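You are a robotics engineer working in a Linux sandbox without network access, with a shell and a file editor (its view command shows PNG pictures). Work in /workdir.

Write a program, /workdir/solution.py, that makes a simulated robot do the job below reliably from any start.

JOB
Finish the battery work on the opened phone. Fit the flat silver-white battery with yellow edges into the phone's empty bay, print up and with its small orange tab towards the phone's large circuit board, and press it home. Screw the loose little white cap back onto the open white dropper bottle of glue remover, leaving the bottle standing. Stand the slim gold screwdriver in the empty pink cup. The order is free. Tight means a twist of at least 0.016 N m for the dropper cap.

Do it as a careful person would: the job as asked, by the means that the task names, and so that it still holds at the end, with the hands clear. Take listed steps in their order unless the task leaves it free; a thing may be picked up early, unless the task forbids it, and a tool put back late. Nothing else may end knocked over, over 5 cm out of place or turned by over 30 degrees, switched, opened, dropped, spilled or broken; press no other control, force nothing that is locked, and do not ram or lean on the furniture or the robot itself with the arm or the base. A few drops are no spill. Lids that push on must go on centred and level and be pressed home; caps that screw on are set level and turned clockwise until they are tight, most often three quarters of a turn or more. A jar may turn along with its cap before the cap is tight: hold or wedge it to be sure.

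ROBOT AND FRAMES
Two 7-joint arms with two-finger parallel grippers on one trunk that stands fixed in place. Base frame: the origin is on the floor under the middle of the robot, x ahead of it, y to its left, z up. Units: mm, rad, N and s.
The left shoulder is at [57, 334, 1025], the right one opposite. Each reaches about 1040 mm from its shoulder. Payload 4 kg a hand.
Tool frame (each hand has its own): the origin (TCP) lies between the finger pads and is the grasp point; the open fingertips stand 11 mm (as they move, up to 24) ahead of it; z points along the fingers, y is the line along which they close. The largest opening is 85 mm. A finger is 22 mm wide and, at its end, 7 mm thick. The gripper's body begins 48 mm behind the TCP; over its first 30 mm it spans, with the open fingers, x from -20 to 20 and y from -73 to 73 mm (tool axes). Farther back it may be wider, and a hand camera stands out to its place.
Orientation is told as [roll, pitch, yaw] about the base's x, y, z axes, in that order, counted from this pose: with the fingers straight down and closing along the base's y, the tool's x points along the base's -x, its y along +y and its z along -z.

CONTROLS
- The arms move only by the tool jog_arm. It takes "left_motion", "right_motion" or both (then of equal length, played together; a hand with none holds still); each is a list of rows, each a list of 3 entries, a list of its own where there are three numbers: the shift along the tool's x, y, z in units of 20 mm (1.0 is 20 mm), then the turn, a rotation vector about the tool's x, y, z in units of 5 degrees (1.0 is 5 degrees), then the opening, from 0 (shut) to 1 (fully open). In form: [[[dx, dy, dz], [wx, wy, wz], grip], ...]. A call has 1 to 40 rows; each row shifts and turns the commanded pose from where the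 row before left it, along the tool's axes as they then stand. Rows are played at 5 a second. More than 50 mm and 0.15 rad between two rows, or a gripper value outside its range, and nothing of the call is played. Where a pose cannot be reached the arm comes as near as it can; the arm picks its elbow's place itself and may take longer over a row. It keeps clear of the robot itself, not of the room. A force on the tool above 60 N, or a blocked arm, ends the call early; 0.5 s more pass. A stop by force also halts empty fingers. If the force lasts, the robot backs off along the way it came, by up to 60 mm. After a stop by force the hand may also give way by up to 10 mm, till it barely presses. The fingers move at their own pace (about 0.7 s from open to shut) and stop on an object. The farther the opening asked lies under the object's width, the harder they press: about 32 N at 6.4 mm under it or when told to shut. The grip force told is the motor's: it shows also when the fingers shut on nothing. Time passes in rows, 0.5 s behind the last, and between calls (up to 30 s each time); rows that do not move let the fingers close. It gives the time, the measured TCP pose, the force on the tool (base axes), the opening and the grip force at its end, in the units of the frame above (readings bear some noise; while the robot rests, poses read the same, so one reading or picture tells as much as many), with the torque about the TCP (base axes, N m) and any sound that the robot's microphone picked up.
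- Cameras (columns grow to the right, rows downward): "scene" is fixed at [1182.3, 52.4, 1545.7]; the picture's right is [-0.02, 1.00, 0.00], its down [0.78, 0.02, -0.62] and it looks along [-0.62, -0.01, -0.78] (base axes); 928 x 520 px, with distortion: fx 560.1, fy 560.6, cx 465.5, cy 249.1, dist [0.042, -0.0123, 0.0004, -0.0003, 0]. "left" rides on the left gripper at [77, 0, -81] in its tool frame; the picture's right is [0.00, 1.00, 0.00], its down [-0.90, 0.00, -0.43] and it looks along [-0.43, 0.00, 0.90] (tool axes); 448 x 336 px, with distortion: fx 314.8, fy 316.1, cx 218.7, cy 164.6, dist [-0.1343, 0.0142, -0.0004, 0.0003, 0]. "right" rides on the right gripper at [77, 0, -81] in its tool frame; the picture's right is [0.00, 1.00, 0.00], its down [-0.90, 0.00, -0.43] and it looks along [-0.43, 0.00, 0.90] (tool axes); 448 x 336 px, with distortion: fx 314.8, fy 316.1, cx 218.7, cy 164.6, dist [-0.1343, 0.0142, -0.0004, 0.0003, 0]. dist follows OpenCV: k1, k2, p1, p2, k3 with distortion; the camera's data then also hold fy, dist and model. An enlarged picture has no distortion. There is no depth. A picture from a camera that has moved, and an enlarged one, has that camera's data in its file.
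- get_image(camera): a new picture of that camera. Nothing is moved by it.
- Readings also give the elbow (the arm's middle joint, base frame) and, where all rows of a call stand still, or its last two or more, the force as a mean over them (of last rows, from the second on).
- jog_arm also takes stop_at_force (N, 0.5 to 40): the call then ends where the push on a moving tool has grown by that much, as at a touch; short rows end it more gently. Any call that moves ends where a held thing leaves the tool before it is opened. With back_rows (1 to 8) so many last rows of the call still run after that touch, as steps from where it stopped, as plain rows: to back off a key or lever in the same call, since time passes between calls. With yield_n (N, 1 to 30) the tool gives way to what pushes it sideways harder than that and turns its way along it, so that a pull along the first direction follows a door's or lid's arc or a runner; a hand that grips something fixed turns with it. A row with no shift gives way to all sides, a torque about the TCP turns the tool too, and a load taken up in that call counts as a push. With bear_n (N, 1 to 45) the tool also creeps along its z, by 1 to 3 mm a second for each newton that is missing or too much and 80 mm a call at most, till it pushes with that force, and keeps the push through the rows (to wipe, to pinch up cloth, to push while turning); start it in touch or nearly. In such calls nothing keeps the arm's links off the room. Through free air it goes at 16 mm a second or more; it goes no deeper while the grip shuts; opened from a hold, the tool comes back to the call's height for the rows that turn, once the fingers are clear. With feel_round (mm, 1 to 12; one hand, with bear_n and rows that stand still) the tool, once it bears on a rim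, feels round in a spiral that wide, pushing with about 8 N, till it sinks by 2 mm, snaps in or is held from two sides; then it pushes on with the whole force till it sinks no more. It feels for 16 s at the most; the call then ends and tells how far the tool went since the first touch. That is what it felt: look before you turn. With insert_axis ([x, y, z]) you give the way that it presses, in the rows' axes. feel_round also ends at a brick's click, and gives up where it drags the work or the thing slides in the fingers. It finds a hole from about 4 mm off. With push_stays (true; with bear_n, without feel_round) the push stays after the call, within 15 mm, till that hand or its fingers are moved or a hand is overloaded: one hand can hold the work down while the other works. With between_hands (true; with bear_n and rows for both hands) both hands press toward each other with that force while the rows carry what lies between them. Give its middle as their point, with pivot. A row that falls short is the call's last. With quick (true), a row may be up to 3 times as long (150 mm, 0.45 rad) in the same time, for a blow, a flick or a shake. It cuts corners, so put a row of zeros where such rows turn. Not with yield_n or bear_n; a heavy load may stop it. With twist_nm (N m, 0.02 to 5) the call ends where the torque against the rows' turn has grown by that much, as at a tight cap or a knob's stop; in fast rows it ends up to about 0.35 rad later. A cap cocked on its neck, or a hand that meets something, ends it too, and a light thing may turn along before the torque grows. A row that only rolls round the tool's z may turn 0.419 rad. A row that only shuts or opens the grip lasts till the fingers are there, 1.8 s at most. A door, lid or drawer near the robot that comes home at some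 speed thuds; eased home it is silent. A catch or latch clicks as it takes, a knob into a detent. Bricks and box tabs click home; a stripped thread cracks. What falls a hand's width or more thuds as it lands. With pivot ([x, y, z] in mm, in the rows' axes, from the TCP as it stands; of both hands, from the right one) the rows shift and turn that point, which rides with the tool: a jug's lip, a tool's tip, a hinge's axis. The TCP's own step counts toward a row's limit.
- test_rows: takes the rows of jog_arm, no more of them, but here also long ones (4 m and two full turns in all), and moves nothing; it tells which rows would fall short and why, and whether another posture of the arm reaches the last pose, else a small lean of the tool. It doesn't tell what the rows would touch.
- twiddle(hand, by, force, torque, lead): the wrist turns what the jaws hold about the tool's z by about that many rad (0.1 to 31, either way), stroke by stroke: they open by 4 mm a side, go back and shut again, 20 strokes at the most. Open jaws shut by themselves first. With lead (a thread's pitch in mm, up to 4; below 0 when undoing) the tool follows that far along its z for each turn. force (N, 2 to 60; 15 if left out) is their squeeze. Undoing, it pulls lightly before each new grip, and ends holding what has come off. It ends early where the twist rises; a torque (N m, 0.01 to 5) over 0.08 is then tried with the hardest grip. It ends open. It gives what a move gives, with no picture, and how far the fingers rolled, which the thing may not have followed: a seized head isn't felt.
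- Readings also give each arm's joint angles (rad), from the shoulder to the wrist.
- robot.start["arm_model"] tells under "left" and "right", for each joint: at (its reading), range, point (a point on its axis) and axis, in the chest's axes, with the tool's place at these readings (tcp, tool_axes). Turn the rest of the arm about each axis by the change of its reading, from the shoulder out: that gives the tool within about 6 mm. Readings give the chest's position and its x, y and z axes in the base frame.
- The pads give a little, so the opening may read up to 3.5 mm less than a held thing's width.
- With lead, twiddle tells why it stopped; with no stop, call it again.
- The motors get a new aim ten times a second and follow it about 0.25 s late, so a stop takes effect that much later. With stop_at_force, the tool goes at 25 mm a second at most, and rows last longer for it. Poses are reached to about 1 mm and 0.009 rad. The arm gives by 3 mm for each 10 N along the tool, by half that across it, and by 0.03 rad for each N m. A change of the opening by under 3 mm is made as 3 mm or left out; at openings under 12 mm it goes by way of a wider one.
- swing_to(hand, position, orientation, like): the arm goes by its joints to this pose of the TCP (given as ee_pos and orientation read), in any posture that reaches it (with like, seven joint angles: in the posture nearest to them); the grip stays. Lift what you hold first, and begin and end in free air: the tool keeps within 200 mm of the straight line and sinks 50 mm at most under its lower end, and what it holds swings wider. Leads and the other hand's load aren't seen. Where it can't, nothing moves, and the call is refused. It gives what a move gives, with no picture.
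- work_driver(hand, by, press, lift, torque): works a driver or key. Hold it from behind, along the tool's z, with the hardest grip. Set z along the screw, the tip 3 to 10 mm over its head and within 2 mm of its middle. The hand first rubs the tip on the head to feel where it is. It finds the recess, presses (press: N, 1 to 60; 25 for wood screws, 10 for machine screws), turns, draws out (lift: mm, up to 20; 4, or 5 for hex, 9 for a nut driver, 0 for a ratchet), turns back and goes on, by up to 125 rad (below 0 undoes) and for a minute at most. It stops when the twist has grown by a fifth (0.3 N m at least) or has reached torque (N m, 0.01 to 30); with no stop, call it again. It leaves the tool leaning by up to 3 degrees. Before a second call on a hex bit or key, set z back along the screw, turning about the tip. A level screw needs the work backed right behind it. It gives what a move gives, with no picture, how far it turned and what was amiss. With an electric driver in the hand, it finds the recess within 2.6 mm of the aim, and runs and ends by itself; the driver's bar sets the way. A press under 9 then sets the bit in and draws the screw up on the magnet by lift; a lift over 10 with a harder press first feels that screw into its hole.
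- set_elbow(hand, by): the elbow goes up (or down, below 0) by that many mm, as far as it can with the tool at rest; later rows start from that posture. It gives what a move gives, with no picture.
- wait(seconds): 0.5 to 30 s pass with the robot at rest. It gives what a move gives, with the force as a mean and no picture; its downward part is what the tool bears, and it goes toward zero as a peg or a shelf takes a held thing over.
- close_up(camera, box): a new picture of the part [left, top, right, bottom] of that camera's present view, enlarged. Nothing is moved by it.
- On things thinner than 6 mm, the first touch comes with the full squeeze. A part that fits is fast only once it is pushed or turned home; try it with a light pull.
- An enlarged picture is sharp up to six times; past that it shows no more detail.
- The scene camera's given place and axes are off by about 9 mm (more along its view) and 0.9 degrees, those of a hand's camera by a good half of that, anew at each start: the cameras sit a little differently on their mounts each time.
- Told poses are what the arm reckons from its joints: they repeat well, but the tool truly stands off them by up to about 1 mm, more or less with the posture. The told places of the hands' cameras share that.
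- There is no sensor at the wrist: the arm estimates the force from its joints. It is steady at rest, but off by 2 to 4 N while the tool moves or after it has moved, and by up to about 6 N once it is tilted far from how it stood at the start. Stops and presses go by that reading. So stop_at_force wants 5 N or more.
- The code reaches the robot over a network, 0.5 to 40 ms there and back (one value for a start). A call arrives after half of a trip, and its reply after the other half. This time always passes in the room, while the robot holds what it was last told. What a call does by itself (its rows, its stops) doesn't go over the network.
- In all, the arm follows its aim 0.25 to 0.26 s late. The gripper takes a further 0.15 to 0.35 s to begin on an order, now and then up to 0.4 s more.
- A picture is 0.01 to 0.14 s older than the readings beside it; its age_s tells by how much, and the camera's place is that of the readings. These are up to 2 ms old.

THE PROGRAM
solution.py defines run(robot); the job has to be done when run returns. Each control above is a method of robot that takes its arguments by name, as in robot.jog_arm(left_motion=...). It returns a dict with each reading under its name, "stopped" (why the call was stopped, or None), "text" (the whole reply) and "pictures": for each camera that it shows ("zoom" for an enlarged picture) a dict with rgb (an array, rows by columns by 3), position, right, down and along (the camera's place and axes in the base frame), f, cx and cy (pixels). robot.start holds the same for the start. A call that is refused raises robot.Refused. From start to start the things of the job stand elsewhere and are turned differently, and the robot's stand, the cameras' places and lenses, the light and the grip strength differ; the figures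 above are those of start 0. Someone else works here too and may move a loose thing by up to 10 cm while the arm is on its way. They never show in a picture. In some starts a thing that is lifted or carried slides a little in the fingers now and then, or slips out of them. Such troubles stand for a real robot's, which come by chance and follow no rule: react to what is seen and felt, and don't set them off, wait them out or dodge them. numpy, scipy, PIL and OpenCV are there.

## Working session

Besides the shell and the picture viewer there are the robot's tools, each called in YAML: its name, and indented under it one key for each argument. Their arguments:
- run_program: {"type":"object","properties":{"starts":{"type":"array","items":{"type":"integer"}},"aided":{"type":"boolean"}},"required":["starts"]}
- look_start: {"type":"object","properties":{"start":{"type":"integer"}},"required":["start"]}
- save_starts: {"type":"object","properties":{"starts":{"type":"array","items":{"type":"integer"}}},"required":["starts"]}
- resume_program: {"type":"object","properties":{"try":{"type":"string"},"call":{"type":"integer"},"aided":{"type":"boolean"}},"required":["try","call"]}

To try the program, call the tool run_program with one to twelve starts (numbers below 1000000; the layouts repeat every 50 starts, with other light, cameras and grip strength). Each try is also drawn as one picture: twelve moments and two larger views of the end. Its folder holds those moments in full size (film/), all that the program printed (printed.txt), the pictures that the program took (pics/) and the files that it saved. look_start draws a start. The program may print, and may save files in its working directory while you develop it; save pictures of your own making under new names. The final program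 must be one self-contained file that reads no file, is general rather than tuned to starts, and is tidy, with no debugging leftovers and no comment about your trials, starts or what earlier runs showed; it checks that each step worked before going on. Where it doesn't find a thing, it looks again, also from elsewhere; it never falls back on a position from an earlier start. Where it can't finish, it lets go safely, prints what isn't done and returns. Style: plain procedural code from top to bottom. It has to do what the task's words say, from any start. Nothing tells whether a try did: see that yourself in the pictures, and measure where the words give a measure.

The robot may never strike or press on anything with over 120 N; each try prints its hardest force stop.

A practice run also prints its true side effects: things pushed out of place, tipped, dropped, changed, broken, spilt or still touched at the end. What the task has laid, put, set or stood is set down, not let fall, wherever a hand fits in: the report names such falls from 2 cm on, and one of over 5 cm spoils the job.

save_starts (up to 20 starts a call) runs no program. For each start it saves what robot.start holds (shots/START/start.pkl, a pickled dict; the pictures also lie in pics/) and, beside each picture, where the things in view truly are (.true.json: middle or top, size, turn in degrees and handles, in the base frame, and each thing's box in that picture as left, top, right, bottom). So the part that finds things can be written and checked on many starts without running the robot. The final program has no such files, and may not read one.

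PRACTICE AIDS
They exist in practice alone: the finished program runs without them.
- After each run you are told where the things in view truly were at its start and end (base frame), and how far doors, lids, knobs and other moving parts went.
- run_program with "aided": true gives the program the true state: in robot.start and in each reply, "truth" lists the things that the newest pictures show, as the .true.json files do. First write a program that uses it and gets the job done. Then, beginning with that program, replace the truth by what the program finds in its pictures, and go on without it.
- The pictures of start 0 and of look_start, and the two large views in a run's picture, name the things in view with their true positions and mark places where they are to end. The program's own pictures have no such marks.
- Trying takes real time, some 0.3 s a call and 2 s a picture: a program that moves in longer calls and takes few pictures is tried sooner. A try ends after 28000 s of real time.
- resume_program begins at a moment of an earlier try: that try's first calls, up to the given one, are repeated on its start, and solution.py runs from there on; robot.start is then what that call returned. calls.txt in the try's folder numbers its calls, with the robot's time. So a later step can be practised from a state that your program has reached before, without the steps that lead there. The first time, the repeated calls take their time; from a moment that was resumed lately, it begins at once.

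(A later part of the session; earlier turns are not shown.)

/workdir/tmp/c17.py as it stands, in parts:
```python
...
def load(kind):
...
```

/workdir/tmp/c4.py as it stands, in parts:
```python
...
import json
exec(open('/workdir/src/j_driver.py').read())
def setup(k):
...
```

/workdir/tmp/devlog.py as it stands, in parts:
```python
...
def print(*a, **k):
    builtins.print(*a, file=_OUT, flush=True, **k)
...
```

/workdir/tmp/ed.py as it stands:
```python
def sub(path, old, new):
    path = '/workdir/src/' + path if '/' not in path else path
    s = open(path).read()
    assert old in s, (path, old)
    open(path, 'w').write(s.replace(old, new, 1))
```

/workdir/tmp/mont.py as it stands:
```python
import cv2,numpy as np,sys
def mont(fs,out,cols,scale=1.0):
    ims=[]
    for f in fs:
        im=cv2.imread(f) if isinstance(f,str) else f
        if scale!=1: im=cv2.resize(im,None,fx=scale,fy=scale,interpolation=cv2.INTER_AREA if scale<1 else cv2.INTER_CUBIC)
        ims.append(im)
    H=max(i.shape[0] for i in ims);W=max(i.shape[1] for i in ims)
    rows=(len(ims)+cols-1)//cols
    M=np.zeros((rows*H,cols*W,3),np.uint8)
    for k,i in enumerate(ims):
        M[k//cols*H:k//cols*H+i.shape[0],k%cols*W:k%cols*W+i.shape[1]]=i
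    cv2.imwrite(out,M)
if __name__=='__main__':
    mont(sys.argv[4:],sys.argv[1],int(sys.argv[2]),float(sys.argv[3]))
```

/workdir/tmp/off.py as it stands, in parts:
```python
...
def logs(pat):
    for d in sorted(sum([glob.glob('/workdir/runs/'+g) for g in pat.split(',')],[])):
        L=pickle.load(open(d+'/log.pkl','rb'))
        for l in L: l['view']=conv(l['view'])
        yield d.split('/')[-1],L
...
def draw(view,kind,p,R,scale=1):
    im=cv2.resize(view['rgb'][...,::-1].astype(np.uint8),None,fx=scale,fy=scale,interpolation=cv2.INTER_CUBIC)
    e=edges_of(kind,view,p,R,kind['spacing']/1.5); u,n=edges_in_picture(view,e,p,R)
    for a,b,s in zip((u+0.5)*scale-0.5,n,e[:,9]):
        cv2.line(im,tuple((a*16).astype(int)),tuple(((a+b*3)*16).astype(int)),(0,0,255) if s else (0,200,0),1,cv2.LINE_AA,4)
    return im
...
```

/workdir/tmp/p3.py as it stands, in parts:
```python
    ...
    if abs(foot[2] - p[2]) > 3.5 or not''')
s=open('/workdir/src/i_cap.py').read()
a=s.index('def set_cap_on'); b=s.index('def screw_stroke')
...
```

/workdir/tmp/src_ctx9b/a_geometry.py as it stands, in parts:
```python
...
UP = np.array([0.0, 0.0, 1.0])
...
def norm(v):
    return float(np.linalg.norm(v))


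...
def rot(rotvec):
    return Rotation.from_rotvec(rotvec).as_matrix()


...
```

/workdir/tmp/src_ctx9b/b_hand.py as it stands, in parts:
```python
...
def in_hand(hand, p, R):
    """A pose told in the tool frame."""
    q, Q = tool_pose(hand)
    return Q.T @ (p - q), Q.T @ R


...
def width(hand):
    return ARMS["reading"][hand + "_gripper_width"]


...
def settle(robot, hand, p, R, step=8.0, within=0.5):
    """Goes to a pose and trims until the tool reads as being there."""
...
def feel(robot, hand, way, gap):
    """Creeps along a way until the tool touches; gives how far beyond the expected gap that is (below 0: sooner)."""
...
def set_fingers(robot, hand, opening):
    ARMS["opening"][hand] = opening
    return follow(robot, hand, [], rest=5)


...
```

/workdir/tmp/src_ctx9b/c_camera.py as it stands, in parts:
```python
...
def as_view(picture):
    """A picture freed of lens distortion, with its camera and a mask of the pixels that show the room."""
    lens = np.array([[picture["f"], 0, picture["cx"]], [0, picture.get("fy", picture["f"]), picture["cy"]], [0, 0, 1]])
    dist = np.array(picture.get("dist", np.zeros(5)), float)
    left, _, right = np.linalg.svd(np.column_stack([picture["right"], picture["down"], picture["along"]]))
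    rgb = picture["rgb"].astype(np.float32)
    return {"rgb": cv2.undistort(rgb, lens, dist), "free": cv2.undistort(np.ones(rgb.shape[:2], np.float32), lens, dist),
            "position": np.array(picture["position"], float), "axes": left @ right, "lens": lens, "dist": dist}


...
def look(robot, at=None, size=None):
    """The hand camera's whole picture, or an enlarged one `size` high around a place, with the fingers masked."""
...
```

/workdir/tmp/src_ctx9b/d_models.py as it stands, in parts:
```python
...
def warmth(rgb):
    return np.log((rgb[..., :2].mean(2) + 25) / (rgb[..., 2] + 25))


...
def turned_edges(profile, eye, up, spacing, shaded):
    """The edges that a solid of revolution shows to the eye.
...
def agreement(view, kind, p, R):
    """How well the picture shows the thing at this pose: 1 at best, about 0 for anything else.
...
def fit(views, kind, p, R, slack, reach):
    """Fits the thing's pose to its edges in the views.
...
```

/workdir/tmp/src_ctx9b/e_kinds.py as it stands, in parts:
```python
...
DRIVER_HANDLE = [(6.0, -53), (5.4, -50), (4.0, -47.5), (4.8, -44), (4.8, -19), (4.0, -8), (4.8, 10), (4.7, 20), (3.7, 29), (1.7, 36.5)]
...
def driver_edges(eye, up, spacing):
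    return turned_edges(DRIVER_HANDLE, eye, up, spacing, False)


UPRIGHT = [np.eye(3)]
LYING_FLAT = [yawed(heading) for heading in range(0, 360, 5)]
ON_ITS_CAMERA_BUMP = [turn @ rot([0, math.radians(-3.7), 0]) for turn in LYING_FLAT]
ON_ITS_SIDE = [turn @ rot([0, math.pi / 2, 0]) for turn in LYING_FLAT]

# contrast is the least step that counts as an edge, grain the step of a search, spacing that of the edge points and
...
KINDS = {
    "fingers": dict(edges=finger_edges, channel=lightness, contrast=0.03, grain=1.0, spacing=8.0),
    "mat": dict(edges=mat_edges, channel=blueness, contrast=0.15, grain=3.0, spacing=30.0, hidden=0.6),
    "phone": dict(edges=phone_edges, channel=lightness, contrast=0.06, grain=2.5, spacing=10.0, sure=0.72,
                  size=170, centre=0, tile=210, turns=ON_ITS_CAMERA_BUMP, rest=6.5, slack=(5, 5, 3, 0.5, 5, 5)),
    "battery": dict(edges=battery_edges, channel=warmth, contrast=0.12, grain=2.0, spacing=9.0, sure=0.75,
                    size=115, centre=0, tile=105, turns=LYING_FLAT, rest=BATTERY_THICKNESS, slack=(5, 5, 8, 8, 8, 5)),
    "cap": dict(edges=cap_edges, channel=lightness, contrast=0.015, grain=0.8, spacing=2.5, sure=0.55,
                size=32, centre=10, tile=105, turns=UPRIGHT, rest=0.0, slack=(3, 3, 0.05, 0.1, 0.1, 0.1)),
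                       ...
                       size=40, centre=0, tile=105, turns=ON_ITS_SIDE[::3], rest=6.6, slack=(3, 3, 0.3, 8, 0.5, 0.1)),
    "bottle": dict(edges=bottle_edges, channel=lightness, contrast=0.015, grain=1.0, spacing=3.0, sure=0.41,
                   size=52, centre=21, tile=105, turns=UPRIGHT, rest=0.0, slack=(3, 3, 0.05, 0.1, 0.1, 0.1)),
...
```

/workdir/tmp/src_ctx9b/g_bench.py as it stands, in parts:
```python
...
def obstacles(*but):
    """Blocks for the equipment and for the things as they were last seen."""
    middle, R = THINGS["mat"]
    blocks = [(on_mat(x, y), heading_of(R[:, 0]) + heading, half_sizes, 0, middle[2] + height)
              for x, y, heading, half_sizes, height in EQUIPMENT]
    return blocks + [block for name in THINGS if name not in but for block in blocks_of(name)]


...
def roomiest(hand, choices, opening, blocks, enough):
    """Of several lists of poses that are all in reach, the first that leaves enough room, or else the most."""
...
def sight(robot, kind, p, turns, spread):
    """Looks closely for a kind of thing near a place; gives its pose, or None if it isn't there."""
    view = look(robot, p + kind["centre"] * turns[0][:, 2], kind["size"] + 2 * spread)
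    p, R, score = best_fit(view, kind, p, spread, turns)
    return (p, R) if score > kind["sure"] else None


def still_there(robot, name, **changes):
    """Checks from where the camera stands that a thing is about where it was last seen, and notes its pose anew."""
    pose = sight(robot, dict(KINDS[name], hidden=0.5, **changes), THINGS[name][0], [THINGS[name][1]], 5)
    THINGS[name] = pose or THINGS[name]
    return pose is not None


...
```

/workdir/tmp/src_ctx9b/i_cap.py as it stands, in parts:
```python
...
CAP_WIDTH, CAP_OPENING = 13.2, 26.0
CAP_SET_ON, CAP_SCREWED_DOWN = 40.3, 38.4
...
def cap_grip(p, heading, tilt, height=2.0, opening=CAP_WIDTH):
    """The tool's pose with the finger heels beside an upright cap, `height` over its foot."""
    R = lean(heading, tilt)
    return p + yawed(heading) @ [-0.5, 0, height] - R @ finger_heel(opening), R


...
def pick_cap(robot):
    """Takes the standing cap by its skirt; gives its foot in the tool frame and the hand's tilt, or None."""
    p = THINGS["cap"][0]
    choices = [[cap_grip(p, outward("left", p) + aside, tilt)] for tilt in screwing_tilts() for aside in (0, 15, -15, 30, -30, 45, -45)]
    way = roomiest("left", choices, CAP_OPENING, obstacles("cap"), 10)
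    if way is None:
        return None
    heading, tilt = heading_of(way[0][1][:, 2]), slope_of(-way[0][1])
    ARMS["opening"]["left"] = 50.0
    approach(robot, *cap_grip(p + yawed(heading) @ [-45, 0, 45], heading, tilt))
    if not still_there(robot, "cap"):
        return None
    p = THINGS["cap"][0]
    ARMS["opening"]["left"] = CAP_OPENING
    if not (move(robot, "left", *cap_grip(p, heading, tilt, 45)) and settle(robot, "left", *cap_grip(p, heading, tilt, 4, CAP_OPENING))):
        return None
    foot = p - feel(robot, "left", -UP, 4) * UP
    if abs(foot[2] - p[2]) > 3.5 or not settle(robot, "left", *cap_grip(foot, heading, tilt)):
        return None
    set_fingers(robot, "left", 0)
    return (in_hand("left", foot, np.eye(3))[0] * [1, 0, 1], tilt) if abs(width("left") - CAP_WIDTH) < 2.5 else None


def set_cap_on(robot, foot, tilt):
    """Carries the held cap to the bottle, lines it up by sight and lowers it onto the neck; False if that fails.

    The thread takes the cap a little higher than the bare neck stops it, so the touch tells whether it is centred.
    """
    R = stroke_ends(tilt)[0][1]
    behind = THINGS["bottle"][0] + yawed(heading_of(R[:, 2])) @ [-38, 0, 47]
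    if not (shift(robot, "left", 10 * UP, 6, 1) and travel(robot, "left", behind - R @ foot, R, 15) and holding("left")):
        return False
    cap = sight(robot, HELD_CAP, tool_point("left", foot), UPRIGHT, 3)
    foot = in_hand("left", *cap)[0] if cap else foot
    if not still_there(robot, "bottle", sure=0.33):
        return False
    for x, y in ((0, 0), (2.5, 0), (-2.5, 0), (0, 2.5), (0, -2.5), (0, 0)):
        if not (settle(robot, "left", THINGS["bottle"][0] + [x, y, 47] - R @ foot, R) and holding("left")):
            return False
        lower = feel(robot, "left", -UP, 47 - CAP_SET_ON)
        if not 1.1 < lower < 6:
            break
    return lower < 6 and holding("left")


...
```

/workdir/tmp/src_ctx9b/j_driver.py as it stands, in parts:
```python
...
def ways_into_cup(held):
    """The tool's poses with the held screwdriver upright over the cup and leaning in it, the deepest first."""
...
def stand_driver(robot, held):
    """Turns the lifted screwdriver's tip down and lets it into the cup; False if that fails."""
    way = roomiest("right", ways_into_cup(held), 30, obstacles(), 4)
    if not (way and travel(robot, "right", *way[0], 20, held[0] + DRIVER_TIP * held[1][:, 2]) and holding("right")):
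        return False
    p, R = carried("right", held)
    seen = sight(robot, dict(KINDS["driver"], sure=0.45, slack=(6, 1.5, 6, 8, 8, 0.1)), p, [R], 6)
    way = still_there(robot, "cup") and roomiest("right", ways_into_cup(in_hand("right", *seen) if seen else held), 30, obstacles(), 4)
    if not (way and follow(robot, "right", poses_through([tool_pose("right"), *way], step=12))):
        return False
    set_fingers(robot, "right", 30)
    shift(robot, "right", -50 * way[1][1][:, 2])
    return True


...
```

```bash
cd /workdir && cat > tmp/g5.py <<'E'
import pickle,glob,numpy as np,collections
T=collections.defaultdict(list);F=collections.defaultdict(list)
for d in sorted(glob.glob('runs/039_*')+glob.glob('runs/04[017]_*')+glob.glob('runs/05*')):
    try: L=pickle.load(open(d+'/log.pkl','rb'))
    except Exception: continue
    for l in L:
        for n,p,spread,turns,slack,r in l.get('best',[]):
            if n not in('bottle','cap','cup','driver') or n not in l['seen']: continue
            tag=l['tag'].split('/')[-1].split(':')[0]
            c=np.array(l['seen'][n]['centre'])
            true=np.linalg.norm((r[0]-c)[:2])<(9 if tag=='locate' else 4)
            (T if true else F)[n,tag].append((round(r[2],2),d[5:].replace('_start','/')))
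for k in sorted(T):
    t=sorted(T[k]);f=sorted(F[k])[::-1]
    print(k,len(t),'low',' '.join('%.2f:%s'%a for a in t[:5]),'med %.2f'%t[len(t)//2][0],'| false',len(f),' '.join('%.2f:%s'%a for a in f[:3]))
E
python tmp/g5.py
```

```text
('bottle', 'confirm') 166 low 0.44:039/8 0.46:039/8 0.47:050/1 0.48:039/11 0.49:040/17 med 0.61 | false 52 0.34:050/9 0.32:050/9 0.31:041/34
('bottle', 'locate') 43 low 0.38:050/1 0.40:039/7 0.41:039/3 0.41:040/25 0.43:039/12 med 0.54 | false 52 0.40:039/5 0.39:050/1 0.39:050/1
('bottle', 'still_there') 38 low 0.43:039/11 0.47:047/12 0.50:041/31 0.51:039/12 0.52:040/15 med 0.59 | false 5 0.04:047/37 0.01:050/9 0.01:047/38
('cap', 'confirm') 164 low 0.56:039/8 0.57:039/12 0.57:039/8 0.57:050/1 0.58:039/12 med 0.69 | false 2 0.02:041/27 0.00:041/27
('cap', 'locate') 39 low 0.33:041/27 0.52:039/12 0.55:041/33 0.55:050/1 0.55:050/9 med 0.61 | false 47 0.44:041/27 0.43:041/27 0.42:041/27
('cap', 'screw_cap') 380 low 0.44:041/30 0.45:041/30 0.46:040/18 0.46:041/28 0.47:041/30 med 0.55 | false 0 
('cap', 'set_cap_on') 43 low 0.45:050/2 0.45:050/9 0.48:041/27 0.52:039/8 0.52:041/27 med 0.60 | false 0 
('cap', 'still_there') 44 low 0.58:039/11 0.66:039/8 0.71:050/16 0.72:050/1 0.73:047/12 med 0.81 | false 0 
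('cup', 'confirm') 158 low 0.84:039/11 0.87:039/11 0.87:047/29 0.89:040/20 0.90:039/11 med 0.93 | false 0 
('cup', 'driver_in_cup') 43 low 0.76:039/11 0.89:039/11 0.89:047/29 0.90:039/3 0.90:041/33 med 0.91 | false 0 
('cup', 'locate') 38 low 0.67:050/35 0.68:050/16 0.69:039/14 0.69:041/28 0.70:047/37 med 0.75 | false 72 0.36:050/9 0.36:050/6 0.36:047/37
('cup', 'still_there') 77 low 0.85:039/11 0.90:039/14 0.90:039/14 0.90:040/15 0.90:040/17 med 0.92 | false 0 
('driver', 'confirm') 82 low 0.86:047/29 0.88:047/39 0.89:050/35 0.89:050/6 0.90:039/7 med 0.94 | false 0 
('driver', 'driver_in_cup') 36 low 0.90:047/37 0.90:050/6 0.91:039/10 0.91:039/3 0.91:039/7 med 0.92 | false 7 0.91:040/23 0.38:039/11 0.37:039/7
('driver', 'locate') 38 low 0.92:041/33 0.92:047/13 0.92:047/37 0.92:050/35 0.93:039/3 med 0.95 | false 0 
('driver', 'stand_driver') 13 low 0.41:047/39 0.43:040/17 0.44:041/30 0.45:039/10 0.45:041/32 med 0.46 | false 24 0.62:040/22 0.62:040/15 0.61:040/25
('driver', 'still_there') 40 low 0.84:039/11 0.91:041/31 0.91:041/33 0.91:047/13 0.91:047/37 med 0.93 | false 0 
```

```bash
cd /workdir && cat > tmp/g6.py <<'E'
import pickle,glob,numpy as np,collections,re
rows=[]
for d in sorted(glob.glob('runs/0[2-5]*')):
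    try:
        if 'fallen' not in open(d+'/out.txt').read(): continue
        L=pickle.load(open(d+'/log.pkl','rb'))
    except Exception: continue
    a=collections.defaultdict(list)
    for l in L:
        for n,p,spread,turns,slack,r in l.get('best',[]):
            if n not in('cap','fallen_cap') or 'cap' not in l['seen']: continue
            tag=l['tag'].split('/')[-1].split(':')[0]; t=l['seen']['cap']
            near=np.linalg.norm((r[0]-t['centre'])[:2])<15
            if tag in('confirm','locate'): a[n,tag,('lying' if t['tilt']>30 else 'standing') if near else 'elsewhere'].append(round(r[2],2))
    print(d[5:],{' '.join(k):(min(v),max(v),len(v)) for k,v in a.items() if k[1]=='confirm' or k[2]=='lying'})
E
python tmp/g6.py | sed 's/np.float64//g; s/np.float32//g' | cut -c1-330; cat > tmp/g7.py <<'E'
import pickle,glob,numpy as np
out=[]
for d in sorted(glob.glob('runs/039_*')+glob.glob('runs/04[017]_*')+glob.glob('runs/05*')):
    L=pickle.load(open(d+'/log.pkl','rb'))
    s=[round(float(b[-1][2]),2) for l in L for b in l.get('best',[]) if b[0]=='cap' and 'confirm' in l['tag']]
    out.append((min(s[:2]),d[5:],s[:4]))
for o in sorted(out)[:8]: print(o)
E
python tmp/g7.py
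```

```text
032_start10 {'cap confirm standing': ((0.67), (0.79), 8), 'cap confirm elsewhere': ((0.22), (0.36), 2), 'fallen_cap confirm elsewhere': ((0.48), (0.54), 2), 'fallen_cap locate lying': ((0.54), (0.54), 1), 'fallen_cap confirm lying': ((0.67), (0.73), 8)}
032_start14 {'cap confirm standing': ((0.65), (0.66), 2), 'fallen_cap locate lying': ((0.41), (0.61), 8), 'fallen_cap confirm lying': ((0.34), (0.74), 16), 'fallen_cap confirm elsewhere': ((0.16), (0.51), 52)}
032_start26 {'cap confirm standing': ((0.68), (0.72), 10), 'fallen_cap confirm elsewhere': ((0.21), (0.53), 42), 'fallen_cap locate lying': ((0.36), (0.62), 10), 'fallen_cap confirm lying': ((0.49), (0.75), 17), 'cap confirm elsewhere': ((0.2), (0.33), 2)}
032_start34 {'cap confirm elsewhere': ((0.18), (0.34), 4), 'cap confirm standing': ((0.68), (0.71), 6), 'fallen_cap confirm elsewhere': ((0.44), (0.48), 4), 'fallen_cap locate lying': ((0.5), (0.58), 2), 'fallen_cap confirm lying': ((0.58), (0.67), 8)}
033_start14 {'cap confirm standing': ((0.64), (0.7), 8), 'fallen_cap locate lying': ((0.46), (0.6), 4), 'fallen_cap confirm lying': ((0.34), (0.65), 9)}
033_start32 {'cap confirm standing': ((0.68), (0.73), 8), 'fallen_cap locate lying': ((0.44), (0.62), 4), 'fallen_cap confirm lying': ((0.49), (0.63), 9)}
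041_start27 {'cap confirm standing': ((0.62), (0.7), 8), 'cap confirm elsewhere': ((0.0), (0.02), 2), 'cap locate lying': ((0.26), (0.34), 3), 'fallen_cap confirm elsewhere': ((0.22), (0.41), 8), 'fallen_cap locate lying': ((0.52), (0.52), 1), 'fallen_cap confirm lying': ((0.54), (0.7), 2)}
(0.56, '039_start8', [0.56, 0.63, 0.57, 0.65])
(0.57, '039_start12', [0.61, 0.57, 0.58, 0.61])
(0.57, '050_start1', [0.57, 0.61, 0.59, 0.58])
(0.59, '039_start11', [0.59, 0.6, 0.65, 0.59])
(0.62, '039_start3', [0.63, 0.62, 0.68, 0.7])
(0.65, '039_start14', [0.65, 0.69, 0.65, 0.68])
(0.67, '039_start5', [0.69, 0.67, 0.71, 0.71])
(0.67, '041_start30', [0.67, 0.7, 0.67, 0.69])
```

```bash
cd /workdir && python - <<'E'
import sys; sys.path.insert(0,'tmp')
from ed import sub
f='src/e_kinds.py'
sub(f,'''grain=0.8, spacing=2.5, sure=0.55''','''grain=0.8, spacing=2.5, sure=0.47''')
sub(f,'''spacing=3.0, sure=0.41''','''spacing=3.0, sure=0.38''')
E
cat > tmp/g7.py <<'E'
import pickle,glob,numpy as np
np.set_printoptions(precision=1,suppress=True)
for d in sorted(glob.glob('runs/04[17]_*')+glob.glob('runs/05*')):
    L=pickle.load(open(d+'/log.pkl','rb'))
    for l in L:
        if l['tag'].endswith('stand_driver'):
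            n,p,spread,turns,slack,r=l['best'][0]; t=l['seen']['driver']
            tl=lambda R: np.degrees(np.arccos(-R[2,2]))
            print(d[5:],'expected',p-t['centre'],'%.0f'%tl(turns[0]),'seen',r[0]-t['centre'],'%.0f'%tl(r[1]),'%.2f'%r[2],'true tilt',t['tilt'])
E
python tmp/g7.py
```

```text
041_start27 expected [-0.5 -0.9  0. ] 8 seen [-0.9 -3.1  3.1] 16 0.48 true tilt 8
041_start28 expected [ 2.5 -0.3  0.1] 8 seen [-0.4  1.2  5.7] 17 0.49 true tilt 8
041_start29 expected [ 1.3 -1.3 -1.5] 8 seen [ 3.2 -5.7 -6.2] 9 0.51 true tilt 8
041_start30 expected [-0.3 -1.4  0.7] 8 seen [ 1.7 -3.5  5. ] 18 0.44 true tilt 7
041_start31 expected [-1.3 -0.6  0.5] 8 seen [ 3.8 -4.4  3.2] 16 0.40 true tilt 6
041_start32 expected [-0.2  0.4  0.3] 8 seen [ 1.6 -1.4  0.1] 9 0.45 true tilt 8
041_start33 expected [ 1.3 -1.8  1.2] 8 seen [ 0.2 -4.3  1.8] 15 0.44 true tilt 8
041_start34 expected [ 2.4 -1.5 -1.6] 8 seen [ 4.  -6.3 -8.6] 11 0.60 true tilt 9
047_start12 expected [ 1.6 -0.4 -0.8] 8 seen [ 2.6 -2.5  2.8] 20 0.45 true tilt 8
047_start13 expected [ 0.5  0.8 -0.1] 8 seen [ 3.9 -4.9  1.4] 18 0.41 true tilt 8
047_start37 expected [-1.1 -0.6  1.8] 8 seen [ 3.7 -4.3 -1.6] 8 0.43 true tilt 4
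047_start38 expected [ 0.6  0.3 -0.6] 8 seen [ 3.2 -3.6  1.6] 17 0.48 true tilt 8
047_start39 expected [ 2.  -0.7  1.1] 8 seen [ 0.  -0.2  6.6] 13 0.41 true tilt 8
050_start1 expected [-1.7 -1.1 -0.5] 8 seen [ 3.1 -5.8 -7. ] 6 0.58 true tilt 4
050_start16 expected [-0.1 -0.  -0.4] 8 seen [ 3.2 -4.   1.5] 18 0.47 true tilt 7
050_start2 expected [ 0.1  0.7 -2.1] 8 seen [ 3.5 -4.3 -6.4] 9 0.58 true tilt 8
050_start26 expected [ 2.1 -0.9 -1. ] 8 seen [ 1.1 -2.8  1. ] 17 0.47 true tilt 8
050_start35 expected [ 0.6 -0.   0.3] 8 seen [ 4.  -3.6  3.1] 17 0.40 true tilt 8
050_start4 expected [1.6 0.  0.5] 8 seen [ 3.  -3.8  2.3] 18 0.43 true tilt 8
050_start6 expected [-0.6 -0.7 -1.6] 8 seen [ 2.6 -4.1 -6.6] 6 0.46 true tilt 5
050_start9 expected [-0.9 -0.1 -2.6] 8 seen [ 4.2 -6.7 -8.6] 10 0.59 true tilt 8
```

```bash
cd /workdir && cat > tmp/g8.py <<'E'
exec(open('/workdir/tmp/off.py').read())
ims=[]
for name,L in logs('047_start12,050_start9,050_start35'):
    for l in L:
        if l['tag'].endswith('stand_driver'):
            n,p,spread,turns,slack,r=l['best'][0]; v=l['view']
            w=warmth(v['rgb']); w=np.clip((w+0.3)*160,0,255).astype(np.uint8)
            a=[draw(v,KINDS['driver'],p,turns[0]),draw(v,KINDS['driver'],*r[:2]),cv2.cvtColor(w,cv2.COLOR_GRAY2BGR)]
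            print(v['rgb'].shape, agreement(v,KINDS['driver'],p,turns[0]))
            ims.append(np.hstack([cv2.resize(i,(440,330)) for i in a]))
cv2.imwrite('tmp/v1.png',np.vstack(ims))
E
python tmp/g8.py
```

```text
(333, 448, 3) 0.38125832160994577
(333, 448, 3) 0.462403903670603
(333, 448, 3) 0.5115590445807146
```

View /workdir/tmp/v1.png

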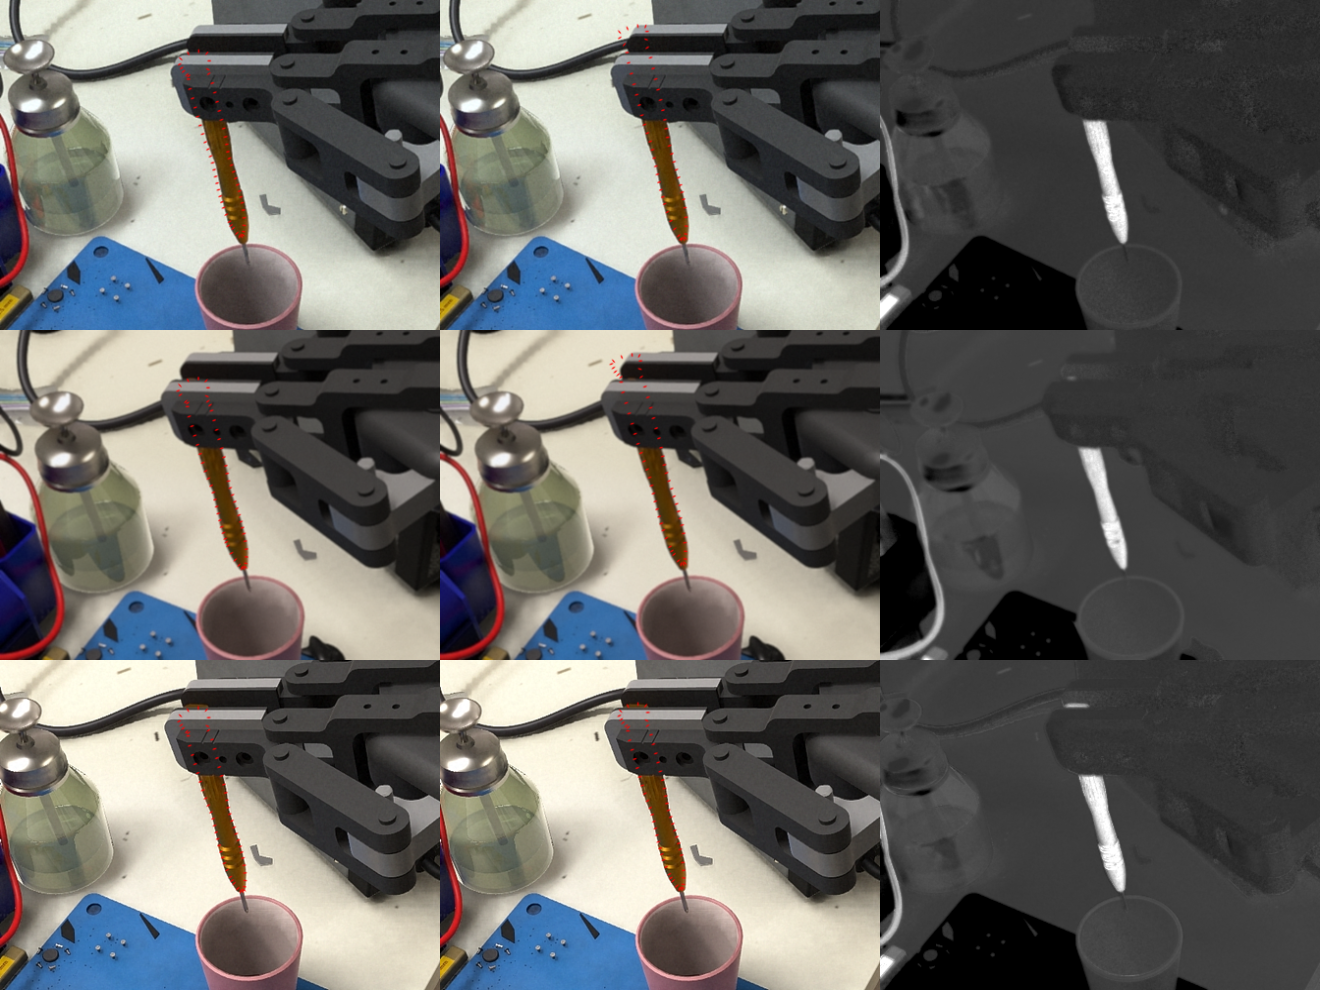

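```bash
cd /workdir && cat > tmp/g8.py <<'E'
exec(open('/workdir/tmp/off.py').read())
def front(eye,up,spacing):
    e=driver_edges(eye,up,spacing); return e[e[:,2]>-15]
K=dict(KINDS['driver'],edges=front)
rng=np.random.default_rng(0); A=[];B=[]
for name,L in logs('047_*,050_*,041_start3*'):
    for l in L:
        if l['tag'].endswith('stand_driver'):
            n,p,spread,turns,slack,r=l['best'][0]; v=l['view']; R=turns[0]; t=l['seen']['driver']; Rt=l['right'][1]
            S=(5,0.4,5,0.3,10,0.1)
            q,Q,s=fit([v],K,p,R,S,8.0); tip=q+53*Q[:,2]
            errs=[]
            for k in range(6):
                grip=p-50*R[:,2]; T=rot(Rt[:,1]*math.radians(rng.uniform(-8,8))); p2=grip+T@(p-grip)+R[:,2]*rng.uniform(-6,6)+Rt[:,2]*rng.uniform(-3,3)
                q2,Q2,s2=fit([v],K,p2,T@R,S,10.0); errs.append('%.0f>%.0f(%.1f)'%(norm(p2+53*(T@R)[:,2]-tip),norm(q2+53*Q2[:,2]-tip),s2))
            print(name[4:],q-t['centre'],'%.0f/%d'%(np.degrees(np.arccos(-Q[2,2])),t['tilt']),'%.2f'%s,' '.join(errs))
E
python tmp/g8.py
```

```text
start30 [ 0.31 -1.47 -0.14] 9/7 0.71 8>2(0.7) 16>4(0.7) 4>1(0.7) 16>5(0.7) 11>2(0.7) 10>3(0.7)
start31 [-0.57 -0.7   1.77] 4/6 0.63 1>1(0.6) 8>3(0.7) 4>1(0.7) 17>4(0.7) 11>1(0.7) 11>2(0.7)
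start32 [0.55 0.33 2.31] 9/8 0.71 8>1(0.7) 4>1(0.7) 3>1(0.7) 10>1(0.7) 15>4(0.7) 8>1(0.7)
start33 [-0.99 -1.82 -1.61] 8/8 0.66 10>5(0.7) 12>3(0.6) 7>2(0.7) 6>1(0.7) 10>2(0.7) 16>8(0.6)
start34 [ 1.18 -1.59 -3.51] 10/9 0.73 6>0(0.7) 8>2(0.7) 9>4(0.7) 5>1(0.7) 7>1(0.7) 11>4(0.7)
start12 [ 0.99 -0.44 -2.98] 8/8 0.73 15>6(0.7) 8>3(0.7) 13>4(0.7) 11>3(0.7) 10>4(0.7) 4>2(0.7)
start13 [0.46 0.75 0.57] 9/8 0.66 15>3(0.7) 12>3(0.7) 4>1(0.7) 12>3(0.7) 8>3(0.7) 3>1(0.7)
start37 [-1.47 -0.64  1.88] 2/4 0.64 19>4(0.6) 2>1(0.7) 15>4(0.7) 5>1(0.7) 18>4(0.6) 11>3(0.7)
start38 [ 1.11  0.18 -0.47] 9/8 0.72 5>1(0.7) 7>1(0.7) 12>2(0.7) 4>1(0.8) 12>1(0.7) 12>3(0.7)
start39 [ 1.63 -0.81  0.67] 9/8 0.66 6>0(0.7) 10>4(0.7) 11>4(0.6) 15>5(0.6) 9>3(0.6) 11>4(0.7)
start1 [ 0.22 -1.22 -2.21] 5/4 0.79 18>4(0.8) 12>3(0.8) 4>0(0.8) 8>1(0.8) 7>2(0.9) 9>1(0.8)
start16 [ 0.56 -0.14 -0.85] 8/7 0.74 15>2(0.8) 7>1(0.7) 1>0(0.7) 14>3(0.8) 7>1(0.8) 9>1(0.8)
start2 [0.65 0.51 0.14] 10/8 0.77 7>3(0.8) 11>4(0.7) 17>7(0.8) 5>2(0.8) 2>1(0.8) 5>1(0.8)
start26 [-0.02 -0.94 -3.26] 8/8 0.74 12>2(0.7) 5>1(0.7) 14>3(0.7) 4>0(0.7) 5>3(0.7) 9>3(0.7)
start35 [ 2.   -0.13  2.06] 10/8 0.68 14>4(0.7) 6>1(0.6) 7>1(0.7) 7>1(0.6) 5>1(0.7) 9>2(0.7)
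start4 [ 0.46 -0.08  0.2 ] 9/8 0.73 8>3(0.7) 4>1(0.7) 5>1(0.7) 10>2(0.7) 8>2(0.8) 4>0(0.7)
start6 [-1.19 -0.78 -1.57] 3/5 0.65 8>0(0.6) 8>2(0.7) 4>1(0.6) 14>3(0.7) 18>4(0.7) 8>1(0.6)
start9 [ 0.24 -0.19 -1.86] 9/8 0.75 5>1(0.8) 5>2(0.8) 7>1(0.8) 9>3(0.8) 10>3(0.8) 6>1(0.8)
```

```bash
cd /workdir && python - <<'E'
import sys; sys.path.insert(0,'tmp')
from ed import sub
sub('src/e_kinds.py','''    return turned_edges(DRIVER_HANDLE, eye, up, spacing, False)
''','''    return turned_edges(DRIVER_HANDLE, eye, up, spacing, False)


def held_driver_edges(eye, up, spacing):
    """The edges of the screwdriver that show below the fingers."""
    edges = driver_edges(eye, up, spacing)
    return edges[edges[:, 2] > -15]
''')
sub('src/j_driver.py','''    """Turns the lifted screwdriver's tip down and lets it into the cup; False if that fails."""''','''    """Turns the lifted screwdriver's tip down, lines it up by sight and lets it into the cup; False if that fails."""''')
sub('src/j_driver.py','''    seen = sight(robot, dict(KINDS["driver"], sure=0.45, slack=(6, 1.5, 6, 8, 8, 0.1)), p, [R], 6)
    way = still_there(robot, "cup") and roomiest("right", ways_into_cup(in_hand("right", *seen) if seen else held), 30, obstacles(), 4)
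''','''    *seen, score = fit([look(robot, p, 130)], dict(KINDS["driver"], edges=held_driver_edges), p, R, (5, 0.4, 5, 0.3, 10, 0.1), 10.0)
    held = in_hand("right", *seen) if score > 0.45 else held
    way = still_there(robot, "cup") and roomiest("right", ways_into_cup(held), 30, obstacles(), 4)
''')
E
for d in runs/04[017]_* runs/050_*; do sed -n '/> set_cap_on/,/set_cap_on  ->/p' $d/out.txt | grep feel | awk '{printf "%s ",$2}'; echo -n "| "; done; echo; for d in runs/04[017]_* runs/050_*; do sed -n '/> pick_cap/,/pick_cap  ->/p' $d/out.txt | grep -E "feel" | awk '{printf "%s ",$2}'; echo -n "| "; done; echo;  for d in runs/04[017]_* runs/050_*; do sed -n '/> pick_battery/,/pick_battery  ->/p' $d/out.txt | grep -E "feel" | awk '{printf "%s ",$2}'; echo -n "| "; done; echo; for d in runs/04[017]_* runs/050_*; do sed -n '/> pick_driver/,/pick_driver  ->/p' $d/out.txt | grep -E "feel|width" | awk '{printf "%s ",$2}'; echo -n "| "; done
```

```text
0.0 | 0.5 | 0.6 | 0.2 | -0.7 | 1.0 | 0.2 | 0.9 | -1.2 | -0.4 | -1.2 | -0.1 | -1.2 | 0.3 | -0.1 | -0.9 | -1.4 | -1.2 | -1.6 | 0.1 | 0.2 | -1.0 | 0.1 | -0.8 | -1.2 | -1.2 | -0.9 | -1.1 | -1.9 | 1.4 1.2 1.8 1.5 1.1 | 
-0.6 | 0.5 0.0 | 0.1 | 0.2 | -0.6 | 0.0 | -1.1 | 0.1 | -0.7 -0.4 -0.9 | -0.1 | -1.2 | -0.4 | -1.2 | -0.1 | -0.5 | -0.9 | -0.8 | -1.3 | -1.2 | 0.1 -0.4 | -0.5 0.0 | -1.2 | -0.6 | -0.4 | -1.0 | -1.2 | -0.5 | -0.9 | -1.2 | -0.3 1.0 | 
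-0.1 | -0.2 | 0.3 | -0.6 | -0.6 | -0.9 2.7 3.5 | 0.6 | -1.1 | -0.4 | -0.2 | -1.0 | -0.5 | -0.4 | -0.6 | -0.3 | -0.4 | -1.1 | 0.1 | -0.5 -0.2 | -0.2 | -0.8 | -0.4 | -0.4 | -0.5 | -0.3 | -0.4 | -0.3 | -0.5 | -0.7 | 0.3 | 
-1.9 11.2 | 2.5 10.9 | -2.5 11.5 | 1.9 10.9 | 0.7 10.9 | -0.6 10.8 | 1.2 10.8 | 1.2 10.9 | 2.1 10.8 | 0.1 10.8 | -0.7 11.2 | 1.9 10.8 | 0.6 10.8 | 3.4 10.8 | 0.5 10.9 | -1.1 10.9 | -0.0 10.9 | 1.2 10.5 | -0.3 11.2 | 0.4 10.8 | 2.2 10.6 | -1.3 10.8 | -0.1 10.8 | 2.4 10.8 | 0.3 11.2 | -0.3 10.9 | 1.5 10.8 | 0.8 10.8 | -0.1 10.7 | 2.4 10.9 | 
```

```bash
cd /workdir && python - <<'E'
import sys; sys.path.insert(0,'tmp')
from ed import sub
f='src/i_cap.py'
sub(f,'''    """Takes the standing cap by its skirt; gives its foot in the tool frame and the hand's tilt, or None."""''',
'''    """Takes the standing cap by its skirt.

    Gives its foot in the tool frame, the hand's tilt and how much lower the bench was felt than seen, or None.
    """''')
sub(f,'''    foot = p - feel(robot, "left", -UP, 4) * UP
    if abs(foot[2] - p[2]) > 3.5 or not settle(robot, "left", *cap_grip(foot, heading, tilt)):
        return None
    set_fingers(robot, "left", 0)
    return (in_hand("left", foot, np.eye(3))[0] * [1, 0, 1], tilt) if abs(width("left") - CAP_WIDTH) < 2.5 else None
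''','''    bench_lower = feel(robot, "left", -UP, 4)
    foot = p - bench_lower * UP
    if abs(bench_lower) > 3.5 or not settle(robot, "left", *cap_grip(foot, heading, tilt)):
        return None
    set_fingers(robot, "left", 0)
    return (in_hand("left", foot, np.eye(3))[0] * [1, 0, 1], tilt, bench_lower) if abs(width("left") - CAP_WIDTH) < 2.5 else None
''')
sub(f,'def set_cap_on(robot, foot, tilt):','def set_cap_on(robot, foot, tilt, bench_lower):')
sub(f,'''        lower = feel(robot, "left", -UP, 47 - CAP_SET_ON)
        if not 1.1 < lower < 6:''','''        lower = feel(robot, "left", -UP, 47 - CAP_SET_ON + bench_lower)
        if not 1.4 < lower < 6:''')
E
tmp/mk.sh; sed -n '/> set_cap_on/,/^close_bottle/p' runs/050_start9/out.txt | grep -E "STROKE|TRUTH|height" | sed -E 's/ +/ /g; s/T \[[^]]*\]//' | cut -c1-130 | tail -22
```

```text
 TRUTH cap [865.0, 179.0, 811.0] -61.0 0 t 287.1
 TRUTH bottle [864.0, 175.0, 787.0] 112.0 0 t 290.6
 TRUTH cap [864.0, 175.0, 819.0] -61.0 0 t 290.6
 TRUTH bottle [864.0, 174.0, 779.0] 112.0 0 t 294.7
 TRUTH cap [865.0, 174.0, 811.0] -61.0 1 t 294.7
 STROKE back [ 1.2 -0.2 3.7] F [0.5, -1.3, 3.9]  bottle [863.0, 173.0, 779.0] 111.0 cap 810.0 -110.0
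 STROKE back [ 1.2 -0.2 3.9] F [0.3, 0.0, 1.2]  bottle [864.0, 175.0, 779.0] 109.0 cap 810.0 -160.0
 TRUTH bottle [864.0, 177.0, 779.0] 109.0 0 t 325.4
 TRUTH cap [864.0, 177.0, 810.0] 150.0 1 t 325.4
 STROKE back [ 1.8 -0.3 5.5] F [1.2, -1.8, 3.4]  bottle [864.0, 177.0, 779.0] 109.0 cap 810.0 150.0
 STROKE back [ 2.4 -0.5 7.6] F [0.3, -0.6, 6.0]  bottle [864.0, 178.0, 779.0] 109.0 cap 810.0 101.0
 STROKE back [ 3.5 -0.7 11.6] F [-1.8, -1.3, 8.6]  bottle [864.0, 176.0, 779.0] 109.0 cap 809.0 51.0
 STROKE back [ 3.5 -0.7 11.7] F [3.1, -1.0, 8.1]  bottle [865.0, 177.0, 779.0] 109.0 cap 809.0 1.0
 STROKE back [ 4.7 -0.9 14.6] F [0.8, -0.2, 12.0]  bottle [864.0, 177.0, 779.0] 109.0 cap 809.0 -49.0
 STROKE back [ 4.7 -0.9 15.2] F [1.4, -1.4, 11.3]  bottle [865.0, 176.0, 779.0] 75.0 cap 809.0 -99.0
 cap_height -> 38.58 t 417.4
 STROKE back [ 5.3 -1. 16.4] F [1.5, -2.0, 14.3]  bottle [863.0, 175.0, 779.0] 32.0 cap 809.0 -142.0
 STROKE back [ 5.3 -1. 15.4] F [1.0, -1.2, 13.7]  bottle [862.0, 176.0, 779.0] -5.0 cap 809.0 -178.0
 TRUTH bottle [861.0, 177.0, 779.0] -42.0 0 t 467.7
 TRUTH cap [861.0, 177.0, 809.0] 145.0 0 t 467.7
 STROKE back [ 5.3 -1. 15.9] F [0.3, -1.0, 13.0]  bottle [861.0, 177.0, 779.0] -42.0 cap 809.0 145.0
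 cap_height -> 38.38 t 482.5
```

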